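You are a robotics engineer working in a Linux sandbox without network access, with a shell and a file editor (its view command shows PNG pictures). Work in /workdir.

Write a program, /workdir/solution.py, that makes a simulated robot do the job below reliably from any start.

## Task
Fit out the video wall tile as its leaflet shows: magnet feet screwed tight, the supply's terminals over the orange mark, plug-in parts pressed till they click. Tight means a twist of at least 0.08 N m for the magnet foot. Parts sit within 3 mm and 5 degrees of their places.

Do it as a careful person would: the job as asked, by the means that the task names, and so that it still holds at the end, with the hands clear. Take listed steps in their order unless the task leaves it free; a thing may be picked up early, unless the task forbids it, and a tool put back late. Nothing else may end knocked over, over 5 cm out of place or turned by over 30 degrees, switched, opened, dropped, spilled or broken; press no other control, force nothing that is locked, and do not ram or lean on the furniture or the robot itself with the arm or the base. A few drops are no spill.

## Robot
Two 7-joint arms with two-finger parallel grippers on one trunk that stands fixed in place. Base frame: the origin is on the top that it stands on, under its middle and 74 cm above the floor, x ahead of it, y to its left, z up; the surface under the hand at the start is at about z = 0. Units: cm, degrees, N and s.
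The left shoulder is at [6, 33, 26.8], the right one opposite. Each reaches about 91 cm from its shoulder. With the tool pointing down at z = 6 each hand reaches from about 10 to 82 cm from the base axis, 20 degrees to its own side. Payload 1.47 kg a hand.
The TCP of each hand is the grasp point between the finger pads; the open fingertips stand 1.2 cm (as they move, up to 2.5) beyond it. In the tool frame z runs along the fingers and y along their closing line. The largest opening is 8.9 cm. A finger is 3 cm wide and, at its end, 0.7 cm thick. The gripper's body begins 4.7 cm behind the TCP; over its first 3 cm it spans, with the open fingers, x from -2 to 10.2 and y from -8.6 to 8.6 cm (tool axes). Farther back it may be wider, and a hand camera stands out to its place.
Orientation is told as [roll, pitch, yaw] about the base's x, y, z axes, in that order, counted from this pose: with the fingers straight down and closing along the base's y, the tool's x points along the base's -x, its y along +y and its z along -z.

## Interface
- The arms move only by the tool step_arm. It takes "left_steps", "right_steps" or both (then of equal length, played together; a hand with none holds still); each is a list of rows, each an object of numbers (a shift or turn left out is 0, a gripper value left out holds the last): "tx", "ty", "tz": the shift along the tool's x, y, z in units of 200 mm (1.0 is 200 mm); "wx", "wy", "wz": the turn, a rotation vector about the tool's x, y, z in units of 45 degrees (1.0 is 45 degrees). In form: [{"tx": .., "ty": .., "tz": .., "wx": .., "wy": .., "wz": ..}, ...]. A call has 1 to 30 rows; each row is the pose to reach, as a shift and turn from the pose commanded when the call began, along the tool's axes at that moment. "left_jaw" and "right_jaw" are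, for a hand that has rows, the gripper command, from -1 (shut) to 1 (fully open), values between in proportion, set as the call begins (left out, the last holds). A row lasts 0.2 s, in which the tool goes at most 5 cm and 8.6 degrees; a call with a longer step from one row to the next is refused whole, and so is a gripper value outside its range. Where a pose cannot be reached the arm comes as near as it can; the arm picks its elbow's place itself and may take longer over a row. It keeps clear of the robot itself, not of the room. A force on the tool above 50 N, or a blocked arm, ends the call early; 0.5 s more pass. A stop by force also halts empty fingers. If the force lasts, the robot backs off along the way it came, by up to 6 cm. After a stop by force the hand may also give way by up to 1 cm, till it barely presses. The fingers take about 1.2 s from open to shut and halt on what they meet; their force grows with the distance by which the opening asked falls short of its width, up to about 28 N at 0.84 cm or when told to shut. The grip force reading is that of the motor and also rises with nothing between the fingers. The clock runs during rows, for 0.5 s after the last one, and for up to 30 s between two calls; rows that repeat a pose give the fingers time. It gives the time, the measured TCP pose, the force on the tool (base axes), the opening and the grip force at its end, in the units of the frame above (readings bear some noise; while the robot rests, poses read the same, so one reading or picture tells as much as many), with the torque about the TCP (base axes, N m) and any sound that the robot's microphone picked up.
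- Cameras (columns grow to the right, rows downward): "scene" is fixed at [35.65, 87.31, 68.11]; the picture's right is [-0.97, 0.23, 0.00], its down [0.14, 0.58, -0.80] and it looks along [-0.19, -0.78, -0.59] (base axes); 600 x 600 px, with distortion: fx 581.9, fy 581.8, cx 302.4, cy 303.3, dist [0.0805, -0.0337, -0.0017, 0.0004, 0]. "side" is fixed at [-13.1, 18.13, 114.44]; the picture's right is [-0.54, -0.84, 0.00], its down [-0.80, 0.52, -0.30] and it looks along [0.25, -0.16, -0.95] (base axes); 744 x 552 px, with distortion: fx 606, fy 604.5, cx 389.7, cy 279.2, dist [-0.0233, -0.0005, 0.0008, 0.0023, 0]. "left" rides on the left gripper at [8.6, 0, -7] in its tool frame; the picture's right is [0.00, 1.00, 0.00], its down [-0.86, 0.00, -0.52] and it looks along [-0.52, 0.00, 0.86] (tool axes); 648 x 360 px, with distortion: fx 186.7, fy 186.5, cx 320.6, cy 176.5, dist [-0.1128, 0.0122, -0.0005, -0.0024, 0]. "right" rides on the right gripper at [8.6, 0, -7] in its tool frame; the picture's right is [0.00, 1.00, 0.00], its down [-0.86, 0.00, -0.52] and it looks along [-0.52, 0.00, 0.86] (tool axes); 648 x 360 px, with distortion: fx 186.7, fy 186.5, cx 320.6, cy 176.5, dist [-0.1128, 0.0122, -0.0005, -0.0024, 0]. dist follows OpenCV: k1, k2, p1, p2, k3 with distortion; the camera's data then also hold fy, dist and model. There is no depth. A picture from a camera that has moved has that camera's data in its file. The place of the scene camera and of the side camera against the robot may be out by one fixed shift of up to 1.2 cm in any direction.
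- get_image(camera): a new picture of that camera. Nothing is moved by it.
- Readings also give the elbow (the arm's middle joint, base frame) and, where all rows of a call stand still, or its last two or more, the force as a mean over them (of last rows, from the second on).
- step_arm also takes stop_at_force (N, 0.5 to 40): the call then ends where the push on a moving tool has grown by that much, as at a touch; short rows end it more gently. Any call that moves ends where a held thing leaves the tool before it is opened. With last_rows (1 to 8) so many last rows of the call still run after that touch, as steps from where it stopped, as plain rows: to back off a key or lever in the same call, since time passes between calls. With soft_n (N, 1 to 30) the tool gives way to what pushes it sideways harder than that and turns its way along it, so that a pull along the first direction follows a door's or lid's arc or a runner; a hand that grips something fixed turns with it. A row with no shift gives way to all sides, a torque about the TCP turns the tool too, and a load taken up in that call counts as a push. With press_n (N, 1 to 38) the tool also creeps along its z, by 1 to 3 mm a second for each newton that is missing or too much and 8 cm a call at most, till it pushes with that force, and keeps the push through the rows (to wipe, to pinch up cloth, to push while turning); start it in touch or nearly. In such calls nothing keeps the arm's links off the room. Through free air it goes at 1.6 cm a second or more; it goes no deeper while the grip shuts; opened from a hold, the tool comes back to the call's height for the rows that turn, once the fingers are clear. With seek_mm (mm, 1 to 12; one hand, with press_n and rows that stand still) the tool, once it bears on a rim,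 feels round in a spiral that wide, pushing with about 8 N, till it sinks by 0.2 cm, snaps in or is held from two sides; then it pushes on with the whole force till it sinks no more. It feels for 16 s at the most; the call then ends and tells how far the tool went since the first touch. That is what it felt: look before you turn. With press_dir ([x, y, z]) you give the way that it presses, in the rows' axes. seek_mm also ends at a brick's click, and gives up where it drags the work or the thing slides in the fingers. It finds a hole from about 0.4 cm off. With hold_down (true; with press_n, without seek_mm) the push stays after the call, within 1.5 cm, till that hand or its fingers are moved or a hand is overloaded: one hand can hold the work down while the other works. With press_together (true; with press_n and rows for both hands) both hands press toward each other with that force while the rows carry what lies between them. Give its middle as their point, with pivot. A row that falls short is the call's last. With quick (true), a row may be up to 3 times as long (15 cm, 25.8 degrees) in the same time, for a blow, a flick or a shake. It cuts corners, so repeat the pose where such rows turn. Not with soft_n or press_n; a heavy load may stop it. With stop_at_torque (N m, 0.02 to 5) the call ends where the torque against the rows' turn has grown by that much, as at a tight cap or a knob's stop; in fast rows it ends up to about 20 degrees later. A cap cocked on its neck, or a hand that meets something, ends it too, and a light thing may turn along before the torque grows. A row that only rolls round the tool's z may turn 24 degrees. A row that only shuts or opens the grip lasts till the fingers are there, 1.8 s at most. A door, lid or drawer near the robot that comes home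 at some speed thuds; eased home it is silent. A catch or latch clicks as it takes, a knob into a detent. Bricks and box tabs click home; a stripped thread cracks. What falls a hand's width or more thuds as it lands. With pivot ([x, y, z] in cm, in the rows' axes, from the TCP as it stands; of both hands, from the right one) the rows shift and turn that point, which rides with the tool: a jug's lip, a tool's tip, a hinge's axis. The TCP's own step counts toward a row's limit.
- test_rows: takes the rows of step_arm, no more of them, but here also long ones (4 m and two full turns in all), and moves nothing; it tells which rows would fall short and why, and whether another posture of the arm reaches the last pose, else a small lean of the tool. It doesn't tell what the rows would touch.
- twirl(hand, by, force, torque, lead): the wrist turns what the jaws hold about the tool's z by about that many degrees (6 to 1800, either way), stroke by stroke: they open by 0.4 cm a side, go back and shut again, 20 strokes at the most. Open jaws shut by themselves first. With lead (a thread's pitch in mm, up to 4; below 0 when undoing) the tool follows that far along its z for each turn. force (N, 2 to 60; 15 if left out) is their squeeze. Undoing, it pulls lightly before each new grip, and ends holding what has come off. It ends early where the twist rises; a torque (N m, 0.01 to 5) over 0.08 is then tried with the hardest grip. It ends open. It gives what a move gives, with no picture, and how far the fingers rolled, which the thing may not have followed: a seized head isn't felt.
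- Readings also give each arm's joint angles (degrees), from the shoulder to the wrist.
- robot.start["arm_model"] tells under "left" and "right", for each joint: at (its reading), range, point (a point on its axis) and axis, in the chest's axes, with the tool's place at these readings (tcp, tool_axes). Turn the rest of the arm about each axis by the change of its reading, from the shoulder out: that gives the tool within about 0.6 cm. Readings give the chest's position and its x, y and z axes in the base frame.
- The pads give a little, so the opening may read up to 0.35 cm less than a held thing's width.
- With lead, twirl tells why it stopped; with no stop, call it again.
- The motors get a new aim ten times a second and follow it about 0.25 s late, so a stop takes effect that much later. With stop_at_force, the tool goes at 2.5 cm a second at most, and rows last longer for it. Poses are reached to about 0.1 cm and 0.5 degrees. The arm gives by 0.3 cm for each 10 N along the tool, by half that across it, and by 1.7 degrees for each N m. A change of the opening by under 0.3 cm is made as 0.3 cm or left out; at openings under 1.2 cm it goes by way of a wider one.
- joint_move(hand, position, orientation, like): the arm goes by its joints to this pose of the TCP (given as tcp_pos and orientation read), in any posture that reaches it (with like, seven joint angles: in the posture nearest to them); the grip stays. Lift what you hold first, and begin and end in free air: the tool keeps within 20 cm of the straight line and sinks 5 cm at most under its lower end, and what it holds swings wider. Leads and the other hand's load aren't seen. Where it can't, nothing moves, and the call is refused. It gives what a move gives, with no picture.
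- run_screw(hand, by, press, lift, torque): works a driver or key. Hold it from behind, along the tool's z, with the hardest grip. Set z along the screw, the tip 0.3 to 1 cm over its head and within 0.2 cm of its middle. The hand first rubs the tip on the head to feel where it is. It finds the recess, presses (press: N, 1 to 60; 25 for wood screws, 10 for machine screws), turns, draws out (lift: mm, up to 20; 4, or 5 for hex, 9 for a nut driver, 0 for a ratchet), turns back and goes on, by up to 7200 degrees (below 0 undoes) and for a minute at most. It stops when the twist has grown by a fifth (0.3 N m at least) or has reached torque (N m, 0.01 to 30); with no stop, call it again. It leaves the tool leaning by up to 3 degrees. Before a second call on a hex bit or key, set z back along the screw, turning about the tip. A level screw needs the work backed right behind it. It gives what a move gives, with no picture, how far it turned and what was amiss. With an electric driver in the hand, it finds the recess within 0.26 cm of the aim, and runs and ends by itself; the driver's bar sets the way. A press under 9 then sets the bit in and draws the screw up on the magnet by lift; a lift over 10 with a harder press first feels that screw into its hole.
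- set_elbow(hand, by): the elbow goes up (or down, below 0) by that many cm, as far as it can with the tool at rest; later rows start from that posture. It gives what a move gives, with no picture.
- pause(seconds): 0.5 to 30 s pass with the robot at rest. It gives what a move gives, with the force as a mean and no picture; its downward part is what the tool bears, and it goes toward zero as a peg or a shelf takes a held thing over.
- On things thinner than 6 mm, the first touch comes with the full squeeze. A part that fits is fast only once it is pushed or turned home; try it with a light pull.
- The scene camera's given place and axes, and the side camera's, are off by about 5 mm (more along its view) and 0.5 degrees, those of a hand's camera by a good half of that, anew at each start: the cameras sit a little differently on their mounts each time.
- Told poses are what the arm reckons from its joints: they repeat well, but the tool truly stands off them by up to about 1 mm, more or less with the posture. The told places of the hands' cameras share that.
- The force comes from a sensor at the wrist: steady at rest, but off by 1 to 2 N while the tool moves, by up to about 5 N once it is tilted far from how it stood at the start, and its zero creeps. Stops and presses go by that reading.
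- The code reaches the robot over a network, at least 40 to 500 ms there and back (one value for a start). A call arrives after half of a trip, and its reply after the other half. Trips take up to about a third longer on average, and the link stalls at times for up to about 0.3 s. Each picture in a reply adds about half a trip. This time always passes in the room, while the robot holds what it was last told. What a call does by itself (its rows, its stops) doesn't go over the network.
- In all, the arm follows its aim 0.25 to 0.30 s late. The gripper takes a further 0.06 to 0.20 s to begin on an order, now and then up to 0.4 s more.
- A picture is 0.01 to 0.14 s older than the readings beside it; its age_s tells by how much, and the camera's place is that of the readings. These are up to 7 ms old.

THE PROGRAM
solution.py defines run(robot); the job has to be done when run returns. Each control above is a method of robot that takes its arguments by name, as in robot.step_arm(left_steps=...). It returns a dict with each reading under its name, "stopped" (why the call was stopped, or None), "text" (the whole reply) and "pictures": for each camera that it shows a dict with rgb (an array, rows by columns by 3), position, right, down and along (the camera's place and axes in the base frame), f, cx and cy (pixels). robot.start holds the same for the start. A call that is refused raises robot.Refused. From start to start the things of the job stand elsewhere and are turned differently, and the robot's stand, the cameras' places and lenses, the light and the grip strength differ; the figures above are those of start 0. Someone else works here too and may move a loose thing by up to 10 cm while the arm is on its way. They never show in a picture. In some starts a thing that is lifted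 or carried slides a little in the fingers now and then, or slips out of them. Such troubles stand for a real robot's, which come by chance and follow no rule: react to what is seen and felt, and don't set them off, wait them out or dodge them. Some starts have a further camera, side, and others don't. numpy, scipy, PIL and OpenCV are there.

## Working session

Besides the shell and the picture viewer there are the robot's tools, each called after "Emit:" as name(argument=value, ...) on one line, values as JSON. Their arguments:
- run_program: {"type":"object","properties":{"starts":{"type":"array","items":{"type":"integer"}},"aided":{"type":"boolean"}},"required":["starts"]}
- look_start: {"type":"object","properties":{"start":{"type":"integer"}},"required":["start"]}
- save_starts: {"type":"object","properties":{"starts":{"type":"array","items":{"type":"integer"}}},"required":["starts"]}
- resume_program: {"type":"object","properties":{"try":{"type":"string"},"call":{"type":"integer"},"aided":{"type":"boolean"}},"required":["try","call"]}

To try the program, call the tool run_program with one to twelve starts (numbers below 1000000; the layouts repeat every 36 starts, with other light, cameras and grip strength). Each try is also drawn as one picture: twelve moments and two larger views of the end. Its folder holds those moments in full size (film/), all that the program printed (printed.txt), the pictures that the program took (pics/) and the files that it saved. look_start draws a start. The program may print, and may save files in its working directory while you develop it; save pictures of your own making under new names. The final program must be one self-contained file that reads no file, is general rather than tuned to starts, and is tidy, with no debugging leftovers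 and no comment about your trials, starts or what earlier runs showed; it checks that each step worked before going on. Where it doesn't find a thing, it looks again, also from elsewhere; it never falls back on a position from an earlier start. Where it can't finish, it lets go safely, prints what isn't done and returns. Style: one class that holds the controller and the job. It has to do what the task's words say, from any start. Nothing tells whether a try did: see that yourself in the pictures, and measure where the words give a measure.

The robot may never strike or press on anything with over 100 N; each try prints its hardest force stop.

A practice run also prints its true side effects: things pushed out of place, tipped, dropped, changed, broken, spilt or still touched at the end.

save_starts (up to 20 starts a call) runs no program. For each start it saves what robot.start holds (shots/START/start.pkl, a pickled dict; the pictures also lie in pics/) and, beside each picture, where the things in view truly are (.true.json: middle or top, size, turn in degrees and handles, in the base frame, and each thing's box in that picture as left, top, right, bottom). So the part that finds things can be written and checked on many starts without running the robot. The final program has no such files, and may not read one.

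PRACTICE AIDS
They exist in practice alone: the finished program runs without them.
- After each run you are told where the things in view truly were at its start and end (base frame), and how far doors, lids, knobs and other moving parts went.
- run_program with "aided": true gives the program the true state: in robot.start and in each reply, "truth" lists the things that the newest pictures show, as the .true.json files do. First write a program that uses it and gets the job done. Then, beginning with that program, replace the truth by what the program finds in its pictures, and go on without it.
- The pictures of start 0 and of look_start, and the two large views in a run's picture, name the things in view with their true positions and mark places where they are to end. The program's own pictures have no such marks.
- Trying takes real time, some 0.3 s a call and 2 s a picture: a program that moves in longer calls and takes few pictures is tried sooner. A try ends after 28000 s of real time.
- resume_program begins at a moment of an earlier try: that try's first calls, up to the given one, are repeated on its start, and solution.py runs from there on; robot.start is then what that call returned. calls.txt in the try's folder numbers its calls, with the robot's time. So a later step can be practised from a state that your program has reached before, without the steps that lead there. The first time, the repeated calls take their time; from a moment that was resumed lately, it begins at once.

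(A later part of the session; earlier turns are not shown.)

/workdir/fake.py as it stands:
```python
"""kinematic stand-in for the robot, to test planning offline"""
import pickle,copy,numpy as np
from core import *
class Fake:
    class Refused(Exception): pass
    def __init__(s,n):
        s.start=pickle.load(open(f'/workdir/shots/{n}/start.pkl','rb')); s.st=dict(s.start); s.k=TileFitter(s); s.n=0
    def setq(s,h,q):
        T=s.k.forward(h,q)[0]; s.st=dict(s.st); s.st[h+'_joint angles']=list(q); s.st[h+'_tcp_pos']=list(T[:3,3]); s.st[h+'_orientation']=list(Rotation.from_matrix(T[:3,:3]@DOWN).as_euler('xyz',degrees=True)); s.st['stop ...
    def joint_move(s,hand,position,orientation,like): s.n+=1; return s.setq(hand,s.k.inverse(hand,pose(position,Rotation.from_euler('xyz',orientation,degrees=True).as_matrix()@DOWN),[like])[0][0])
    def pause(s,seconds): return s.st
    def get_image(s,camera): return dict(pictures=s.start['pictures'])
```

```bash
cd /workdir; cat src/f_motion.py
```

```text
    # ------------------------------------------------------------------ kinematics

    def read_arm(self, hand):
        """The arm's joint axes and spheres, turned back to zero joint angles."""
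        model = self.state["arm_model"][hand]
        frame = pose(self.state["chest position"], np.array(self.state["chest axes"]).T)
        directions, points = [], []
        for axis, point, angle in zip(model["axis"], model["point"], model["at"]):
            directions.append(frame[:3, :3] @ unit(axis))
            points.append(carry(frame, point))
            frame = frame @ pose(point) @ pose(turn=rot(axis, -angle)) @ pose(-np.array(point))
        tool = frame @ pose(model["tcp"], Rotation.from_matrix(np.array(model["tool_axes"]).T).as_matrix())
        mirror = np.array([1, 1 if hand == "right" else -1, 1])
        balls = np.array([(*(points[0] + centre * mirror), radius, link) for link, first, last, radius in LINKS
                          for centre in np.linspace(first, last, 2 + int(np.linalg.norm(np.subtract(first, last)) / 6))])
        cross = np.array([np.cross(np.eye(3), axis) for axis in directions])
        return Record(axes=np.array(directions), points=np.array(points), tool=tool, cross=cross,
                      limits=np.array(model["range"]), balls=balls[:, :4], links=balls[:, 4].astype(int))

    def link_frames(self, hand, joints):
        arm = self.arms[hand]
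        angles = np.radians(np.atleast_2d(joints))[..., None, None]
        steps = np.zeros(angles.shape[:2] + (4, 4))
        steps[..., :3, :3] = np.eye(3) + np.sin(angles) * arm.cross + (1 - np.cos(angles)) * (arm.cross @ arm.cross)
        steps[..., :3, 3] = arm.points - (steps[..., :3, :3] @ arm.points[..., None])[..., 0]
        steps[..., 3, 3] = 1
        frames = np.tile(np.eye(4), (len(steps), 8, 1, 1))
        for joint in range(7):
            frames[:, joint + 1] = frames[:, joint] @ steps[:, joint]
        return frames

    def forward(self, hand, joints):
        return self.link_frames(hand, joints)[:, 7] @ self.arms[hand].tool

    def inverse(self, hand, goals, joints, swivel=1.0):
        """Joint angles for tool poses, from seeds; also tells which were reached within the joints' ranges."""
        arm = self.arms[hand]
        goals = np.broadcast_to(goals, (len(joints), 4, 4))
        joints, missed = np.array(joints, float), np.ones(len(joints))
        mobility = np.array([1, 1, swivel, 1, 1, 1, 1])
        busy = np.arange(len(joints))
        for _ in range(30):
            frames = self.link_frames(hand, joints[busy])
            tool = frames[:, 7] @ arm.tool
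            turn = goals[busy, :3, :3] @ tool[:, :3, :3].transpose(0, 2, 1)
            error = np.c_[(goals[busy, :3, 3] - tool[:, :3, 3]) / 30, Rotation.from_matrix(turn).as_rotvec()]
            missed[busy] = np.linalg.norm(error, axis=1)
            direction = (frames[:, :7, :3, :3] @ arm.axes[..., None])[..., 0]
            point = (frames[:, :7, :3, :3] @ arm.points[..., None])[..., 0] + frames[:, :7, :3, 3]
            lever = np.cross(direction, tool[:, None, :3, 3] - point) / 30
            jacobian = np.concatenate([lever, direction], 2) * mobility[:, None]
            error *= np.minimum(1, 0.6 / np.maximum(missed[busy], 1e-9))[:, None]
            square = jacobian.transpose(0, 2, 1) @ jacobian + 0.002 * np.eye(6)
            joints[busy] += np.degrees((jacobian @ np.linalg.solve(square, error[..., None]))[..., 0]) * mobility
            joints[busy, :6] = np.clip(joints[busy, :6], arm.limits[:6, 0] + 4, arm.limits[:6, 1] - 4)
            busy = busy[missed[busy] > 1e-3]
            if not len(busy):
                break
        joints[:, 6] = (joints[:, 6] + 180) % 360 - 180
        return joints, (missed < 3e-3) & (np.abs(joints[:, 6]) < arm.limits[6, 1] - 12)

    def postures(self, hand, goals):
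        """Elbow-up joint angles for tool poses, and which are in reach. Near the arm's own foot the wrist flips over."""
        arm, goals = self.arms[hand], np.reshape(goals, (-1, 4, 4))
        sense = np.sign(arm.axes[0, 2])

        def solve(seeds, targets):
            rolled = self.forward(hand, seeds)[:, :3, :3].transpose(0, 2, 1) @ targets[:, :3, :3]
            seeds[:, 6] = sense * heading((rolled[:, 0, 0] + rolled[:, 1, 1], rolled[:, 1, 0] - rolled[:, 0, 1]))
            found, reached = self.inverse(hand, targets, seeds, 0.12)
            return found, np.where(reached, self.strain(found), np.inf)

        wrist = goals[:, :3, 3] - 24.7 * goals[:, :3, 2] - arm.points[0]
        bearing, reach, still = sense * heading(wrist.T), np.hypot(wrist[:, 0], wrist[:, 1]), np.zeros(len(goals))
        joints, strain = solve(np.c_[bearing, np.interp(reach, (20, 70), (-45, 50)), still,
                                     np.interp(reach, (20, 70), (165, 60)), still, still + 65, still], goals)
        for swivel in (50, 70, 92):
            near = np.flatnonzero((reach < 26) & (strain > 2))
            if len(near):
                seeds = np.tile([1.1 * swivel, -20, -swivel, 158, 145, -33, 0], (len(near), 1))
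                seeds[:, 0] += bearing[near]
                flipped, other = solve(seeds, goals[near])
                better = other < strain[near]
                joints[near[better]], strain[near[better]] = flipped[better], other[better]
        return joints, np.isfinite(strain)

    def home_postures(self, hand):
        """Where an arm waits: high and out to its own side, or turned to the back to leave all the room."""
        arm = self.arms[hand]
        homes = self.postures(hand, [pose(arm.points[0] + (reach, 0, 12), rot("z", 180) @ DOWN) for reach in (34, 42)])[0]
        homes[:, 0] = np.sign(arm.axes[0, 2] * arm.points[0, 1]) * np.array([60, 157])
        return homes

    def strain(self, joints):
        """How awkward postures are: near a joint's end, stretched out, or with a straight or flipped wrist."""
        joints = np.abs(np.atleast_2d(joints))
        return (np.maximum(joints[:, 6] - 125, 0) / 35 + np.maximum(joints[:, 3] - 160, 0) / 10
                + np.maximum(55 - joints[:, 3], 0) / 20 + np.maximum(30 - joints[:, 5], 0) / 15
                + joints[:, 2] / 90 + np.clip(joints[:, 4] - 90, 0, 40) / 40 + np.maximum(joints[:, 4] - 150, 0) / 15)

    def failures_near(self, hand, joints):
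        """For each posture, how often a step has failed in one like it."""
        return sum(np.abs(joints - failed).max(-1) < 9 for failed in self.failed[hand])

    # ------------------------------------------------------------------ clearance

    def hand_spheres(self, hand, width=None):
        """Spheres in the tool frame of the gripper at an opening, or else of it as it is and of what it holds."""
        balls = [finger_spheres(self.width(hand) if width is None else width), HAND_BODY + (0, 0, 0, 0.4)]
        part = self.held[hand] if width is None else None
        if part is not None:
            own = part.kind.balls
            balls.append(np.c_[carry(part.in_hand, own[:, :3]), own[:, 3]])
        return np.vstack(balls)

    def arm_spheres(self, hand, joints, width=None):
        """Centres, radii and link numbers of all spheres of an arm; the hand counts as link 7."""
        arm, own = self.arms[hand], self.hand_spheres(hand, width)
        points = np.vstack([arm.balls[:, :3], carry(arm.tool, own[:, :3])])
        links = np.r_[arm.links, [7] * len(own)]
        frames = self.link_frames(hand, joints)[:, links]
        centres = (frames[..., :3, :3] @ points[..., None])[..., 0] + frames[..., :3, 3]
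        return centres, np.r_[arm.balls[:, 3], own[:, 3]], links

    def arm_clearance(self, hand, joints, other, width=None):
        """Gap between an arm and the other one."""
        centres, radii, links = self.arm_spheres(hand, joints, width)
        far, far_radii, far_links = self.arm_spheres(OTHER[hand], other)
        return sphere_gaps(centres[:, links >= 2], radii[links >= 2], far, far_radii + BERTH * (far_links <= 2))

    def robot_clearance(self, hand, joints, width=None, other=None):
        """Gap between an arm and itself and the other arm (at its present or at given joint angles)."""
        centres, radii, links = self.arm_spheres(hand, joints, width)
        outer, inner = links >= 5, links <= 2
        return np.minimum(
            self.arm_clearance(hand, joints, self.joints(OTHER[hand]) if other is None else other, width),
            sphere_gaps(centres[:, outer], radii[outer], centres[:, inner], radii[inner] + BERTH * (links[inner] == 0)))

    def best_clearance(self, hand, joints, width):
        """Gap between an arm and itself and the other arm once that has made way."""
        return self.robot_clearance(hand, joints, width, self.homes[OTHER[hand]][1])

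    def room_clearance(self, hand, joints, blocks, width=None):
        """Gap between an arm and some blocks and the trunk."""
        centres, radii, links = self.arm_spheres(hand, joints, width)
        moving = links >= 3
        return np.minimum((box_distances(centres[:, moving], blocks) - (radii + (links < 7))[moving]).min(axis=1),
                          sphere_gaps(centres[:, links >= 2], radii[links >= 2], TRUNK[:, :3], TRUNK[:, 3]))

    def clearance(self, hand, joints, blocks, width=None, other=None):
        return np.minimum(self.room_clearance(hand, joints, blocks, width),
                          self.robot_clearance(hand, joints, width, other))

    def room(self):
        """The wall behind the leaflet, the leaflet and the neighbour's work."""
        if self.tile is None:
            return [block(np.eye(4), (42, -200, 0), (200, 200, 27)), block(np.eye(4), (62, -200, 0), (200, 200, 200))]
        return [block(self.tile, (36.3, -200, 0), (200, 200, 200)),
                block(self.leaflet @ LEAFLET_LEAN, (-0.2, -21.2, 0), (0.6, 21.2, 30.8)),
                block(self.leaflet, (10, -17, 0), (20, 17, 17)), block(self.tile, (-10.9, 45.8, 0), (0, 57, 1.2)),
                block(self.tile, (-8, 49.5, 0), (8.5, 57, 3.5)), block(self.tile, (-25, 57.5, 0), (40, 200, 13)),
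                block(self.tile, (14, 57.5, 0), (40, 200, 27))]

    def obstacles(self, table=3.0, tile=5.5):
        """What a travelling arm keeps away from, with the table and the tile taken to be so high."""
        blocks = self.room() + [block(np.eye(4), (-200, -200, -50), (200, 200, table))]
        return blocks + ([] if self.tile is None else [block(self.tile, (-13.8, -13.8, 0), (13.8, 13.8, tile))])

    # ------------------------------------------------------------------ moving

    def joints(self, hand):
        return np.array(self.state[hand + "_joint angles"], float)

    def tool(self, hand):
        turn = Rotation.from_euler("xyz", self.state[hand + "_orientation"], degrees=True).as_matrix()
        return pose(self.state[hand + "_tcp_pos"], turn @ DOWN)

    def width(self, hand):
        return float(self.state[hand + "_width"])

    def force(self, hand):
        return np.array(self.state[hand + "_wrist_force"], float)

    def call(self, name, **arguments):
        self.state = getattr(self.robot, name)(**arguments)
        self.sounds += str(self.state.get("heard", ""))
        for hand, part in self.held.items():
            if part and (self.width(hand) < max(0.6 * part.width - 0.1, part.asked + 0.1)
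                         or f"({hand} hand): the held thing left" in (self.state["stopped"] or "")):
                self.held[hand], self.slipped_at = None, self.tool(hand)[:3, 3]
                self.upset.append(part.kind.name)
                # It may still dangle from the fingertips, and must not be carried off.
                self.set_jaws(hand, part.width + PLAY[2])
                raise Setback("it slipped out of the fingers")
        return self.state

    def rows(self, hand, goal, speed, turn_speed=7.5):
        """Rows of a straight move from the measured pose; speeds are per row."""
        step = inv(self.tool(hand)) @ goal
        shift, turn = step[:3, 3], Rotation.from_matrix(step[:3, :3]).as_rotvec(degrees=True)
        count = int(np.clip(np.ceil(max(np.linalg.norm(shift) / speed, np.linalg.norm(turn) / turn_speed)), 1, 28))
        values = np.r_[shift / 20, turn / 45]
        return [dict(zip(("tx", "ty", "tz", "wx", "wy", "wz"), map(float, values * row / count)))
                for row in range(1, count + 1)]

    def glide(self, hand, goal, speed=3.0, opening=None, **options):
        """A straight move; tells whether the tool arrived."""
        options[hand + "_steps"] = self.rows(hand, goal, speed)
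        if opening is not None:
            options[hand + "_jaw"] = float(np.clip(2 * opening / OPEN - 1, -1, 1))
        stopped = self.call("step_arm", **options)["stopped"]
        distance, angle = gap(self.tool(hand), goal)
        return not stopped and distance < 0.3 and angle < 2

    def can_glide(self, hand, *goals):
        steps = [self.rows(hand, goal, np.inf, np.inf)[-1] for goal in goals]
        return "fall short" not in self.robot.test_rows(**{hand + "_steps": steps})["text"]

    def set_jaws(self, hand, opening):
        self.call("step_arm", **{hand + "_steps": [{}], hand + "_jaw": float(np.clip(2 * opening / OPEN - 1, -1, 1))})

    def route(self, hand, start, goal, spread):
        """Postures to pass through on straight lines in joint space, or None."""
        blocks = self.obstacles()
        ends = self.clearance(hand, np.array([start, goal]), blocks)

        def clear(first, second):
            line = np.linspace(first, second, 3 + int(np.abs((second - first) * (1, 1, .5, .7, .4, .4, .2)).max() / 2.5))
            line = line[1:-1]
            tools = self.forward(hand, np.vstack([line, start, goal]))
            away = [np.linalg.norm(tools[:-2, :3, 3] - end[:3, 3], axis=1) for end in tools[-2:]]
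            need = np.minimum.reduce([np.full(len(line), 2.2), ends[0] - 0.5 + 0.15 * away[0],
                                      ends[1] - 0.5 + 0.15 * away[1]])
            return (all((self.clearance(hand, line[first_row::4], blocks) >= need[first_row::4]).all()
                        for first_row in range(min(4, len(line)))) and (tools[:-2, 2, 2] < 0.3).all())

        if not self.held[hand] and clear(start, goal):
            return [goal]
        seeds = np.linspace(start, goal, 5)
        straight = self.forward(hand, seeds)
        straight[:, :3, 3] = np.linspace(straight[0, :3, 3], straight[-1, :3, 3], 5)
        lifted, reached = self.inverse(hand, np.vstack([pose((0, 0, up)) @ straight for up in (2, 6, 14)]), np.vstack([seeds] * 3))
        share = self.random.uniform(-0.15, 1.15, (300 * spread, 1))
        extra = start + share * (goal - start) + self.random.normal(size=(len(share), 7)) * (22, 18, 6, 18, 12, 16, 50) * spread
        limits = self.arms[hand].limits
        nodes = np.vstack([lifted[reached], self.homes[hand], np.clip(extra, limits[:, 0] + 12, limits[:, 1] - 8)])
        nodes = nodes[self.clearance(hand, nodes, blocks) > 2.2][:60 * spread]
        nodes = np.vstack([start, goal, nodes])
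        length = np.linalg.norm((nodes[:, None] - nodes) * (1, 1, 1, 1, .6, .6, .3), axis=2) + 25
        if self.held[hand]:
            heights = self.forward(hand, (nodes[:, None] + nodes).reshape(-1, 7) / 2)[:, 2, 3].reshape(length.shape)
            length += 15 * np.maximum(np.maximum(heights, heights.diagonal()) - 16, 0)
        checked = set()
        for _ in range(400 * spread):
            cost, before = csgraph.dijkstra(length, indices=0, return_predecessors=True)
            if cost[1] > 1e4:
                break
            path = [1]
            while path[-1]:
                path.append(before[path[-1]])
            for leg in zip(path[1:], path):
                if leg not in checked and not clear(*nodes[list(leg)]):
                    length[leg] = length[leg[::-1]] = 1e5
                    break
                checked.add(leg)
            else:
                return list(nodes[path[-2::-1]])
        return None

    def low_road(self, hand, path):
        """A path brought down to just over what lies below, so that a part that slips does not fall far."""
        line = path[:1]
        for node in path[1:]:
            length = max(gap(*self.forward(hand, [line[-1], node]))[0] / 6, np.abs(node - line[-1]).max() / 45)
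            line += list(np.linspace(line[-1], node, 5 + 4 * int(length))[1:])
        tools, sinking = self.forward(hand, line), np.abs(np.array(line)[:, 5]) > 20
        outlines = [carry(thing.place, thing.body.corners) for thing in self.holders + self.fitted + self.loose]
        blocks = self.obstacles(0, 2.3) + [block(pose((0, 0, -1.1)), points.min(0), points.max(0)) for points in outlines]
        while sinking.any():
            joints, reached = self.inverse(hand, pose((0, 0, -0.5)) @ tools[sinking], np.array(line)[sinking])
            sinking[sinking] = reached & (self.clearance(hand, joints, blocks) > 2)
            tools[sinking, 2, 3] -= 0.5
        tools[:, 2, 3] = ndimage.maximum_filter(tools[:, 2, 3], 9)
        joints, reached = self.inverse(hand, tools, line)
        safe = self.clearance(hand, joints, blocks) > np.minimum(self.clearance(hand, line, blocks), 2) - 0.5
        for road in [list(joints[::4])] * int((reached & safe).all()) + [path[:-1]]:
            leaning = [self.joints(hand)]
            for node in road:
                leaning.append(self.lean(hand, self.forward(hand, node)[0], node, leaning[-1])[1])
            for nodes in (leaning + path[-1:], leaning[:1] + road + path[-1:]):
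                legs = np.linspace(nodes[:-1], nodes[1:], 7, axis=1)
                gaps = self.clearance(hand, legs.reshape(-1, 7), blocks).reshape(legs.shape[:2])
                if (gaps.min(1) > np.minimum(gaps[:, ::6].min(1), 2) - 0.8).all():
                    self.note("road", len(road), nodes[1] is not road[0], len(path))
                    return nodes[1:]
        self.note("road plain")
        return path

    def lean(self, hand, tool, joints, last):
        """A foot is carried aslant, so that it topples if it slips and does not come down on its stud.

        Gives the pose and the posture for that in place of some others, with room to spare and near a last posture.
        """
        part = self.held[hand]
        place = tool @ part.in_hand
        if part.kind.joint != "screwed" or place[2, 2] < 0.96:
            return tool, joints
        turns = [Rotation.from_rotvec(np.cross(place[:3, 2], rot("z", yaw) @ rot("y", 18) @ Z)).as_matrix()
                 for yaw in range(0, 360, 45)]
        tools = np.array([tool] + [pose(place[:3, 3], turn @ place[:3, :3]) @ inv(part.in_hand) for turn in turns])
        options, reached = self.inverse(hand, tools, [joints] * len(tools))
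        room = np.minimum(self.clearance(hand, options, self.surroundings(place[:3, 3], part)), 2.5)
        cost = np.abs(options - last).max(1) / 15 - room + self.strain(options) + 6 * (np.arange(len(tools)) == 0)
        best = np.where(reached & (room >= min(room[0], 0.5)), cost, np.inf).argmin()
        return (tools[best], options[best]) if best else (tool, joints)

    def hop(self, hand, first, second, goal=None):
        """Goes by the joints, in halves where the tool would swing wide.

        A short stretch that the robot refuses is tried as a straight move.
        """
        line, span = self.forward(hand, np.linspace(first, second, 9)), np.abs(second - first).max()
        places, halfway, goal = line[:, :3, 3], (first + second) / 2, line[-1] if goal is None else goal
        swing = np.linalg.norm(places - np.linspace(places[0], places[-1], 9), axis=1).max()
        if swing < 12 and places[:, 2].min() > places[[0, -1], 2].min() - 3:
            try:
                self.call("joint_move", hand=hand, position=goal[:3, 3].tolist(), orientation=orientation(goal),
                          like=second.tolist())
            except self.robot.Refused:
                self.note("refused", hand, goal[:3, 3], first, span)
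                if span >= 20:
                    return self.hop(hand, first, halfway) and self.hop(hand, halfway, second, goal)
                if not self.can_glide(hand, goal):
                    return False
                self.glide(hand, goal, 2)
            return not self.state["stopped"] and gap(self.tool(hand), goal)[0] < 1
        return self.hop(hand, first, halfway) and self.hop(hand, halfway, second, goal)

    def travel(self, hand, joints, goal=None):
        """Takes an arm to a posture through free air; tells whether it got there."""
        start = self.joints(hand)
        if self.held[hand] and self.tool(hand)[2, 2] < -0.65:
            start = self.inverse(hand, self.tool(hand) @ LOW_HOVER, [start])[0][0]
        path = self.route(hand, start, joints, 1) or self.route(hand, start, joints, 2)
        if path and self.held[hand]:
            path = self.low_road(hand, [start] + path)
        if path and all(self.hop(hand, self.joints(hand), node, goal if node is path[-1] else None) for node in path):
            return True
        self.note("no travel", hand, bool(path), joints)
        self.failed[hand].append(joints)
        return False

    def waits_at(self, hand):
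        """The home posture that an arm is in, if any."""
        return [home for home in self.homes[hand] if np.abs(self.joints(hand) - home).max() < 14]

    def send_home(self, hand, home):
        return np.abs(self.joints(hand) - home).max() < 14 or self.travel(hand, home)

    def go(self, hand, joints, goal=None, home=None):
        """Travels once the other arm has made way; if that one is shut in, this one makes way first."""
        other = OTHER[hand]
        lower = self.inverse(hand, self.forward(hand, joints) @ inv(HOVER), [joints])[0]
        homes = self.waits_at(other) + list(self.homes[other]) if home is None else [home]
        home = max(homes, key=lambda home: min(self.arm_clearance(hand, np.vstack([joints, lower]), home).min(), 5))
        return ((self.send_home(other, home) or self.send_home(hand, self.homes[hand][0]) and self.send_home(other, home))
                and self.travel(hand, joints, goal))
```

```bash
cd /workdir; cat runs/057_start167/printed.txt; grep -n "twirl" runs/057_start167/calls.txt | cut -c1-260 | head -40; cat st.py; cat t58.py | head -40
```

```text
[316 s] magnet foot fitted
[529 s] magnet foot fitted
[553 s] magnet foot: it is no longer where it was
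[881 s] magnet foot fitted
[1044 s] magnet foot: it does not go into its socket
[1114 s] magnet foot: the fingers did not get hold of it
[1127 s] magnet foot: it is not where it was thought to be
[1491 s] magnet foot: it is caught
[1682 s] magnet foot: it is caught
[1697 s] magnet foot: it had to be searched for
[1901 s] magnet foot: it is caught
[2046 s] magnet foot fitted
[2126 s] hub board fitted
[2201 s] receiving card fitted
[2281 s] hub cover fitted
[2374 s] power supply fitted
[2512 s] power inlet fitted
[2615 s] power outlet fitted
[2716 s] side lock fitted
[2771 s] side lock: it slipped out of the fingers
[2803 s] side lock: it had to be searched for
[3027 s] side lock fitted
[3073 s] locating pin: it slipped out of the fingers
[3088 s] locating pin: it had to be searched for
[3291 s] locating pin: it is not in its seat
[3312 s] locating pin: it is not where it was thought to be
[3346 s] locating pin: the fingers did not get hold of it
[3403 s] locating pin: it had to be searched for
[3586 s] locating pin fitted
[3656 s] locating pin fitted
[3777 s] carrying handle fitted
[3781 s] the tile is fitted out
83:83 205.1 s twirl
85:85 255.6 s twirl
87:87 313.0 s twirl
129:129 426.4 s twirl
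131:131 478.1 s twirl
133:133 526.4 s twirl
250:250 771.3 s twirl
252:252 821.3 s twirl
254:254 878.1 s twirl
507:507 1325.1 s twirl
524:524 1390.8 s twirl
541:541 1455.6 s twirl
584:584 1582.5 s twirl
601:601 1646.3 s twirl
654:654 1798.5 s twirl
671:671 1864.6 s twirl
714:714 1981.5 s twirl
731:731 2029.7 s twirl
from vt import *
from fake import Fake
import io
REG=[o for k in PARTS+HOLDERS for o in [k,k.body,*k.rests,*k.fallen,*[r.body for r in k.rests+k.fallen],*k.seats,*k.grasps]]
def state(run,start,t):
    k=TileFitter(Fake(start%36)); L=pickle.load(open(f'/workdir/runs/{run}_start{start}/states.pkl','rb')); t,tag,b=min(L,key=lambda e:abs(e[0]-t))
    U=pickle.Unpickler(io.BytesIO(b)); U.persistent_load=lambda i:REG[i-1]; d=U.load(); d.pop('cameras'); vars(k).update(d); k.note=print; return k
from st import *
for run,s,t in eval(sys.argv[1]):
  k=state(run,s,t); p=k.loose[0]; k.setbacks=1; k.failed={h:[] for h in HANDS}; k.misses=[]; print(s,p.kind.name,middle(p),carry(inv(k.tile),middle(p)))
  t=time.time(); P=k.plan(p); print(P and (round(P.cost,1),P.way.grasp.width,P.relay is not None),round(time.time()-t,1)); t=time.time(); O=k.shoves(p); print(len(O),round(time.time()-t,1))
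  for o in O[:3]: print('  ',o.way.grasp.use,o.way.hand,o.shift,round(o.cost,1),(o.place@o.way.pose)[:3,2])
```

```bash
cd /workdir; cat src/g_look.py src/h_find.py
```

```text
    # ------------------------------------------------------------------ looking

    def read_camera(self, hand):
        picture = self.robot.get_image(camera=hand)["pictures"][hand]
        optics = dict(focal=np.array([picture["f"], picture["fy"]]), centre=np.array([picture["cx"], picture["cy"]]),
                      lens=picture["dist"], size=np.array(picture["rgb"].shape[1::-1]))
        return Record(optics=optics, mount=MOUNT, gain=np.ones(3), frames=[], table=[])

    def viewpoint(self, hand, joints, other, tool=None):
        """A hand camera's place and what hides things from it, with the arms in the given postures."""
        tool, width = (self.forward(hand, joints)[0], OPEN) if tool is None else (tool, self.width(hand))
        own, own_radii, links = self.arm_spheres(hand, joints, OPEN)
        far, far_radii, far_links = self.arm_spheres(OTHER[hand], other, OPEN)
        beyond_fingers = (far_links < 7) | (far_radii > 2.2)
        balls = np.vstack([np.c_[own[0], own_radii][links < 6], np.c_[far[0], far_radii][beyond_fingers], TRUNK])
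        screens = [(gripper_shape(width), tool),
                   (gripper_shape(self.width(OTHER[hand])), self.forward(OTHER[hand], other)[0])]
        if self.leaflet is not None:
            screens.append((LEAFLET, self.leaflet @ LEAFLET_LEAN))
        return Record(hand=hand, joints=joints, other=other, tool=tool, camera=tool @ self.cameras[hand].mount, screens=screens,
                      balls=balls, **self.cameras[hand].optics)

    def take_picture(self, hand):
        self.call("pause", seconds=0.5)
        return self.robot.get_image(camera=hand)["pictures"][hand]["rgb"]

    def see(self, hand):
        rgb = cv2.GaussianBlur(np.float32(self.take_picture(hand)), (0, 0), 0.5)
        if self.width(hand) > OPEN - 0.05 and len(self.cameras[hand].frames) < 8:
            self.calibrate(hand, rgb)
        view = self.viewpoint(hand, self.joints(hand), self.joints(OTHER[hand]), self.tool(hand))
        view.rgb, view.tones = rgb, self.develop(hand, rgb)
        return view

    def see_again(self, old):
        """A picture with both arms as they stood for an earlier one, which is developed anew to match it; or None."""
        if not self.go(old.hand, old.joints, old.tool, old.other):
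            return None
        self.set_jaws(old.hand, OPEN)
        view = self.see(old.hand)
        old.camera, old.tones = old.tool @ self.cameras[old.hand].mount, self.develop(old.hand, old.rgb)
        return view

    def develop(self, hand, rgb):
        """A picture's tones, exposed so that the table has its usual brightness."""
        rgb = rgb * np.float32(self.cameras[hand].gain)
        some = rgb[10:290:4, 80:570:4].reshape(-1, 3)
        table = some[is_table(tone(some))]
        return tone(rgb * (sum(PALETTE["table"]) / np.percentile(table.sum(1), 60) if len(table) > 400 else 1))

    def calibrate(self, hand, rgb):
        """Takes a camera's colour balance from the table and its seat on the hand from the open fingers."""
        camera = self.cameras[hand]
        camera.frames.append(rgb)
        middle = rgb[20:190:3, 150:500:3].reshape(-1, 3)
        camera.table += list(middle[is_table(tone(middle))])
        if len(camera.table) > 200:
            camera.gain = PALETTE["table"] / np.median(camera.table, axis=0)
        view = self.viewpoint(hand, self.joints(hand), self.joints(OTHER[hand]), np.eye(4))
        view.camera, view.screens, view.balls = MOUNT, [], np.zeros((0, 4))
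        view.tones = tone(np.mean(camera.frames, axis=0) * camera.gain)
        pads, support = align(OPEN_PADS, np.eye(4), [view], (0.3, 0.3, 0.3, 0, 0, 0),
                              reaches=(12, 8, 5, 3, 2, 1.5))
        if support > 0.7:
            camera.mount = inv(pads) @ MOUNT

    def calibrate_both(self):
        """Lets a camera that has hardly been used look at the table, so that it is calibrated before it guides a grasp."""
        for hand, camera in self.cameras.items():
            views = []
            for side in (1, 0.6, 1.2, 0.8, 0.4):
                if len(camera.frames) < 2 or camera.mount is MOUNT:
                    views += filter(None, [self.look_at((32, side * self.arms[hand].points[0, 1], 0), 30, [hand], views)])

    def look_at(self, point, distance, hands=HANDS, unlike=()):
        """A picture of a point from as steeply above as can be; with unlike, from another side than those views."""
        point, options = np.array(point, float), []
        back = pose(-carry(MOUNT, distance * unit((0, -0.36, 1))))
        tools = np.array([pose(point, rot("z", yaw) @ rot("x", roll) @ rot("y", -lean) @ DOWN) @ back
                          for yaw in range(0, 360, 30)
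                          for lean, roll in ((-8, 0), (10, 0), (28, 0), (-28, 0), (0, 25), (0, -25))])
        sights = unit((tools @ MOUNT)[:, :3, 3] - point)
        slant = np.degrees(np.arccos(sights[:, 2])) / 15
        for view in unlike:
            apart = np.degrees(np.arccos(np.clip(sights @ unit(view.camera[:3, 3] - point), -1, 1)))
            slant += np.maximum(35 - apart, 0) / 5
        for hand in hands:
            joints, reached = self.postures(hand, tools)
            room = np.minimum(self.room_clearance(hand, joints, self.obstacles(), OPEN),
                              self.best_clearance(hand, joints, OPEN))
            cost = slant + self.strain(joints) + np.abs(joints - self.joints(hand)).max(1) / 150
            cost += 4 * self.failures_near(hand, joints) + np.maximum(3 - room, 0)
            cost += (not self.waits_at(OTHER[hand])) + (self.arm_clearance(hand, joints, self.homes[OTHER[hand]][0]) < 6)
            options += [(cost[index], hand, joints[index]) for index in np.flatnonzero(reached & (room > 1.5))]
        around = point + [(0, 0, 0), (1.5, 0, 0), (-1.5, 0, 0), (0, 1.5, 0), (0, -1.5, 0)]
        for _, hand, joints in sorted(options, key=lambda option: option[0])[:25]:
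            if visible(self.viewpoint(hand, joints, self.homes[OTHER[hand]][1]), around).all() and self.go(hand, joints):
                if self.width(hand) < OPEN - 0.05:
                    self.set_jaws(hand, OPEN)
                return self.see(hand)
        return None

    # ------------------------------------------------------------------ finding things

    def find_tile(self):
        """Finds the tile from high up, then measures it and the leaflet from near."""
        for spot in ((32, -15), (32, -40), (32, 10), (32, -65), (32, 35), (50, -15), (15, -15)):
            view = self.look_at((*spot, 0), 44)
            for find in search(scan(view, [], spot, 90), TILE_REST, 0.45)[:2] if view else []:
                near = self.look_at(carry(find.place, (-4, 0, 2)), 30) or view
                place, support = align(TILE, find.place, [near], (1, 1, 0, 0, 0, 6), reaches=(8, 6, 4, 3, 2, 1.5))
                if support > 0.45:
                    face, support = align(LEAFLET, place @ pose((15.9, 0, 0)) @ LEAFLET_LEAN, [near, view],
                                          (1.5, 1.5, 0, 0, 0, 2), reaches=(12, 8, 5, 3, 2))
                    self.tile, self.leaflet = place, face @ inv(LEAFLET_LEAN)
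                    return
        raise Setback("the tile is not to be found")

    def fixed_things(self):
        return [Record(body=TILE, place=self.tile), Record(body=FIXTURE, place=self.tile),
                Record(body=LEAFLET_STAND, place=self.leaflet)] + self.fitted

    def ground_things(self):
        return self.fixed_things() + self.holders

    def on_bench(self, points):
        """Which points lie over this job's part of the table."""
        local = carry(inv(self.tile), points)
        posts = np.min([np.linalg.norm((points - arm.points[0])[:, :2], axis=1) for arm in self.arms.values()], axis=0)
        return ((points[:, 0] > -4.8) & (local[:, 0] < 36) & (local[:, 1] > -56) & (local[:, 1] < 52)
                & (np.abs(local[:, :2]).max(1) > 12.5) & (posts > 6.5))

    def on_bench_or_tile(self, points):
        return self.on_bench(points) | (np.abs(carry(inv(self.tile), points)[..., :2]).max(-1) < 16)

    def rests_of(self, *kinds):
        return [rest for made in kinds for rest in made.rests + made.fallen * (made.name in self.upset)]

    def detect(self, looks, size, rests, known, least, within=None):
        """The things in squares of some views. What explains most of a picture is believed first."""
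        finds, believed = [], []
        for view, centre in looks:
            patch = scan(view, known, centre, size, within or self.on_bench)
            finds += [find for rest in rests for find in search(patch, rest, min(least, 0.42))]
        for find in sorted(finds, key=lambda find: -find.gain):
            ray = middle(find) + np.outer(np.arange(-2, 3, 0.4), unit(find.view.camera[:3, 3] - middle(find)))
            if (box_distances(ray, blocks_of(believed)).min() > 0.3 and box_distances(middle(find), self.room()) > 0.2
                    and all(np.linalg.norm(middle(find) - middle(thing)) > 1.5 for thing in believed)):
                find.place = align(find.body, find.place, [find.view], (0.4, 0.4, 0, 0, 0, 8), reaches=(3, 2, 1.5))[0]
                find.like = likeness(find.view, find.body, find.place, known)
                if find.like > least:
                    believed.append(find)
        return believed

    def detect_parts(self, looks, size, sought=None):
        """The parts in some views. For one that has fallen, the tile is searched too and less likeness will do."""
        known = self.ground_things()
        finds = self.detect(looks, size, self.rests_of(*filter(self.free_seats, PARTS)), known, 0.56)
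        if sought and sought.name in self.upset:
            others = known + [find for find in finds if find.kind is not sought]
            faint = self.detect(looks, size, self.rests_of(sought), others, 0.33, self.on_bench_or_tile)
            finds += [find for find in faint if box_distances(middle(find), blocks_of(finds)) > 1
                      and box_distances(middle(find), blocks_of(self.fitted)) > 0]
            for find in self.in_seats(sought):
                find.like = max(likeness(view, find.body, find.place, known) for view, _ in looks)
                finds += [find] if find.like > 0.45 else []
        return self.discount(finds)

    def in_seats(self, made):
        """Parts of a kind as they would stand loose in the mouths of its free sockets."""
        return [Record(kind=made, rest=made.rests[0], body=made.body, like=1.9, traced=True, seat=seat,
                       place=pose((0, 0, 0.6 * made.rim)) @ self.tile @ seat) for seat in self.free_seats(made)]

    def others(self, part):
        """The loose parts beside one: of each kind the likeliest finds, as many as are still to be fitted."""
        finds = [thing for thing in sorted(self.loose, key=lambda thing: -thing.like) if thing is not part and thing.like > 0.5]
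        return [thing for made in PARTS for thing in
                [thing for thing in finds if thing.kind is made][:max(len(self.free_seats(made)) - (part.kind is made), 0)]]

    def discount(self, finds):
        """Lowers the belief in finds where a closer look has shown nothing before."""
        for find, (made, point) in itertools.product(finds, self.phantoms):
            find.like *= 0.8 if find.kind is made and np.linalg.norm((middle(find) - point)[:2]) < 1.5 else 1
        return sorted(finds, key=lambda find: -find.like)

    def find_holders(self, looks):
        """Takes the best match for each holder; one found earlier stays unless the new match is nearly as good."""
        known = self.fixed_things()
        finds = [find for view, centre in looks for patch in [scan(view, known, centre, 44, self.on_bench)]
                 for rest in self.rests_of(*HOLDERS) for find in search(patch, rest, 0.6)]
        for find in finds:
            find.place, support = align(find.body, find.place, [find.view], (1, 1, 0, 0, 0, 8), reaches=(8, 5, 3, 2, 1.5))
            find.like = support + likeness(find.view, find.body, find.place, known)
        ranked = sorted(self.holders + finds, key=lambda find: find.like - 0.2 * any(find is old for old in self.holders))
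        self.holders = list({holder.kind.name: holder for holder in ranked if holder.like > 1.2}.values())

    def survey(self, spots, sought=None):
        """Looks at spots given in the tile's frame and notes all that lies about."""
        points = [carry(self.tile, (*spot, 0)) for spot in spots]
        looks = [(view, point) for point in points for view in [self.look_at(point, 30)] if view]
        self.find_holders(looks)
        self.loose, self.album = self.detect_parts(looks, 44, sought), self.album or looks

    def trace(self, made, near):
        """Takes pictures of the first survey again: what has turned up since may be a part that has got lost."""
        added, finds = self.fitted + [thing for thing in self.loose if thing.kind is not made and thing.like > 1], []
        for old, point in sorted(self.album, key=lambda look: np.linalg.norm(look[1] - near)):
            view = self.see_again(old)
            if view:
                patch = since(old, scan(view, self.ground_things() + added, point, 44, self.on_bench_or_tile), added)
                fresh = [find for rest in self.rests_of(made) for find in search(patch, rest, 0.2)]
                for find in fresh:
                    find.like, find.traced = find.score * (1 + unit(view.camera[:3, 3] - middle(find))[2]), True
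                finds += self.discount(fresh)
            if max((find.like for find in finds), default=0) > 1.4:
                break
        traced = []
        for find in sorted(finds, key=lambda find: -find.like):
            if len(traced) < 2 and box_distances(middle(find), blocks_of(traced)) > 1.5:
                traced.append(find)
        self.note("traced", *[(*middle(find).round(1), find.like) for find in traced])
        self.loose = traced + [thing for thing in self.loose
                               if thing.kind is not made or box_distances(middle(thing), blocks_of(traced)) > 1]

    def examine(self, thing):
        """Finds a part anew in near views, and how it rests. One that was traced is sure to be near its spot."""
        first = self.look_at(middle(thing), 19) or self.look_at(middle(thing), 27) or self.look_at(middle(thing), 38)
        if first is None:
            thing.like -= 0.3
            raise Setback("no camera gets a view of it")
        traced, finds = getattr(thing, "traced", False), self.detect_parts([(first, middle(thing))], 30, thing.kind)
        finds = [find for find in finds if np.linalg.norm((middle(find) - middle(thing))[:2]) < 13]
        thing.like = likeness(first, thing.body, thing.place, self.ground_things()) - 0.15
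        part = min([thing] + [find for find in finds if find.kind is thing.kind],
                   key=lambda find: np.linalg.norm((middle(find) - middle(thing))[:2]) - (4 if traced else 30) * find.like)
        finds = [part] + [find for find in finds if box_distances(middle(find), blocks_of([part])) > 0.3]
        self.loose = [find for find in finds if find is not part] + [
            old for old in self.loose if old is not thing and box_distances(middle(old), blocks_of(finds)) > 0.7]
        views = [first]
        for _ in range(2):
            view = self.look_at(middle(part), 17, [first.hand], views) or self.look_at(middle(part), 20, unlike=views)
            views += [view] if view else []
            fit = self.measure(part, views)
            if fit.score > 1.35 and not fit.tilted or fit.score < 0.7:
                break
        if fit.score < 1.05 - 0.2 * traced - 0.01 * self.setbacks:
            self.phantoms.append((part.kind, middle(part)))
            raise Setback("it is not where it was thought to be")
        part.rest, part.body, part.place, part.tilted = fit.rest, fit.rest.body, fit.place, fit.tilted
        part.like, part.traced = 0.8 - 0.02 * self.setbacks, traced
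        self.loose = [part] + [thing for thing in self.loose
                               if box_distances(carry(thing.place, thing.body.core), blocks_of([part])).min() > 0]
        return part

    def measure(self, part, views):
        """Tries each way that a part may rest against some views; gives the one that fits best."""
        known, solid = self.ground_things() + self.others(part), blocks_of(self.fixed_things()[:2] + self.holders)
        solid += self.room()

        def tried(rest, place, freedom, tilted=False):
            place, support = align(rest.body, place, views, freedom, place[:3, :3] if tilted else np.eye(3),
                                   (7, 5, 3, 2, 1.5) if tilted else (5, 3, 2, 1.5))
            looks = np.mean([likeness(view, rest.body, place, known) for view in views])
            points = carry(place, rest.body.points)
            on_table = abs(points[:, 2].min()) < 0.05
            borne = points[:, 2].min() > -0.3 and box_distances(points - (0, 0, 0.45), blocks_of(known)).min() < 0
            core = carry(place, rest.body.core)
            buried = box_distances(core, solid).min() < -0.05
            impossible = box_distances(core, blocks_of(self.fitted)).min() < -0.05 or box_distances(core.mean(0), solid) < -0.1
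            return Record(rest=rest, place=place, tilted=tilted,
                          score=support + looks - 0.06 * tilted - 0.3 * (not (borne or on_table and not tilted))
                          - 0.4 * buried - impossible)

        sight = views[0].camera[:3, 3] - middle(part)
        lowest = carry(part.place, part.body.corners)[:, 2].min()
        places = [pose(sight * (height - lowest) / sight[2]) @ part.place for height in np.arange(0, lowest + 3, 0.3)]
        likeliest = max(places, key=lambda place: likeness(views[-1], part.body, place, known))
        trials = [tried(rest, place @ inv(part.rest.pose) @ flat(0, 0, 0, yaw) @ rest.pose,
                        (0.4, 0.4, rise, 0, 0, 12 if rest.period else 0))
                  for place, rise in ((places[0], 0), (likeliest, 0.3)) for rest in self.rests_of(part.kind)
                  for yaw in range(0, rest.period or 1, 90 if rest is part.rest or part.rest.period else 30)]
        best = max(trials, key=lambda trial: trial.score)
        trials += [tried(best.rest, best.place @ pose(shift * X), (0.4, 0.4, 0.1, 0, 0, 5))
                   for shift in (-1.6, -0.8, 0.8, 1.6) if part.body.radius > 3.5]
        trials.sort(key=lambda trial: -trial.score)
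        leans = [np.eye(3)] + [rot(axis, angle) for axis in "xy" for angle in (-35, -17, 17, 35)]
        freedom = (0.4, 0.4, 0.4, 10, 10, 0 if len(part.kind.turns) > 2 else 10)
        for level in trials[:1 if trials[0].score > 1.45 else 3]:
            centre = pose(carry(level.place, level.rest.body.middle), (level.place @ inv(level.rest.pose))[:3, :3])
            for lean in leans[:1 if trials[0].score > 1.45 else None]:
                place = centre @ pose(turn=lean) @ inv(centre) @ level.place
                sunk = min(carry(place, level.rest.body.corners)[:, 2].min(), 0)
                trial = tried(level.rest, pose(-sight * sunk / sight[2]) @ place, freedom, True)
                trials += [trial] if gap(trial.place, level.place)[1] > 4 else []
        best = max(trials, key=lambda trial: trial.score)
        self.note("measured", [best.rest is r for r in self.rests_of(part.kind)].index(True), carry(best.place, best.rest.body.middle), np.sort([t.score for t in trials])[::-1][:3], "TILTED" * best.tilted, np.degrees(np.arccos(best.place[2, 2].clip(-1, 1))))
        return best
```

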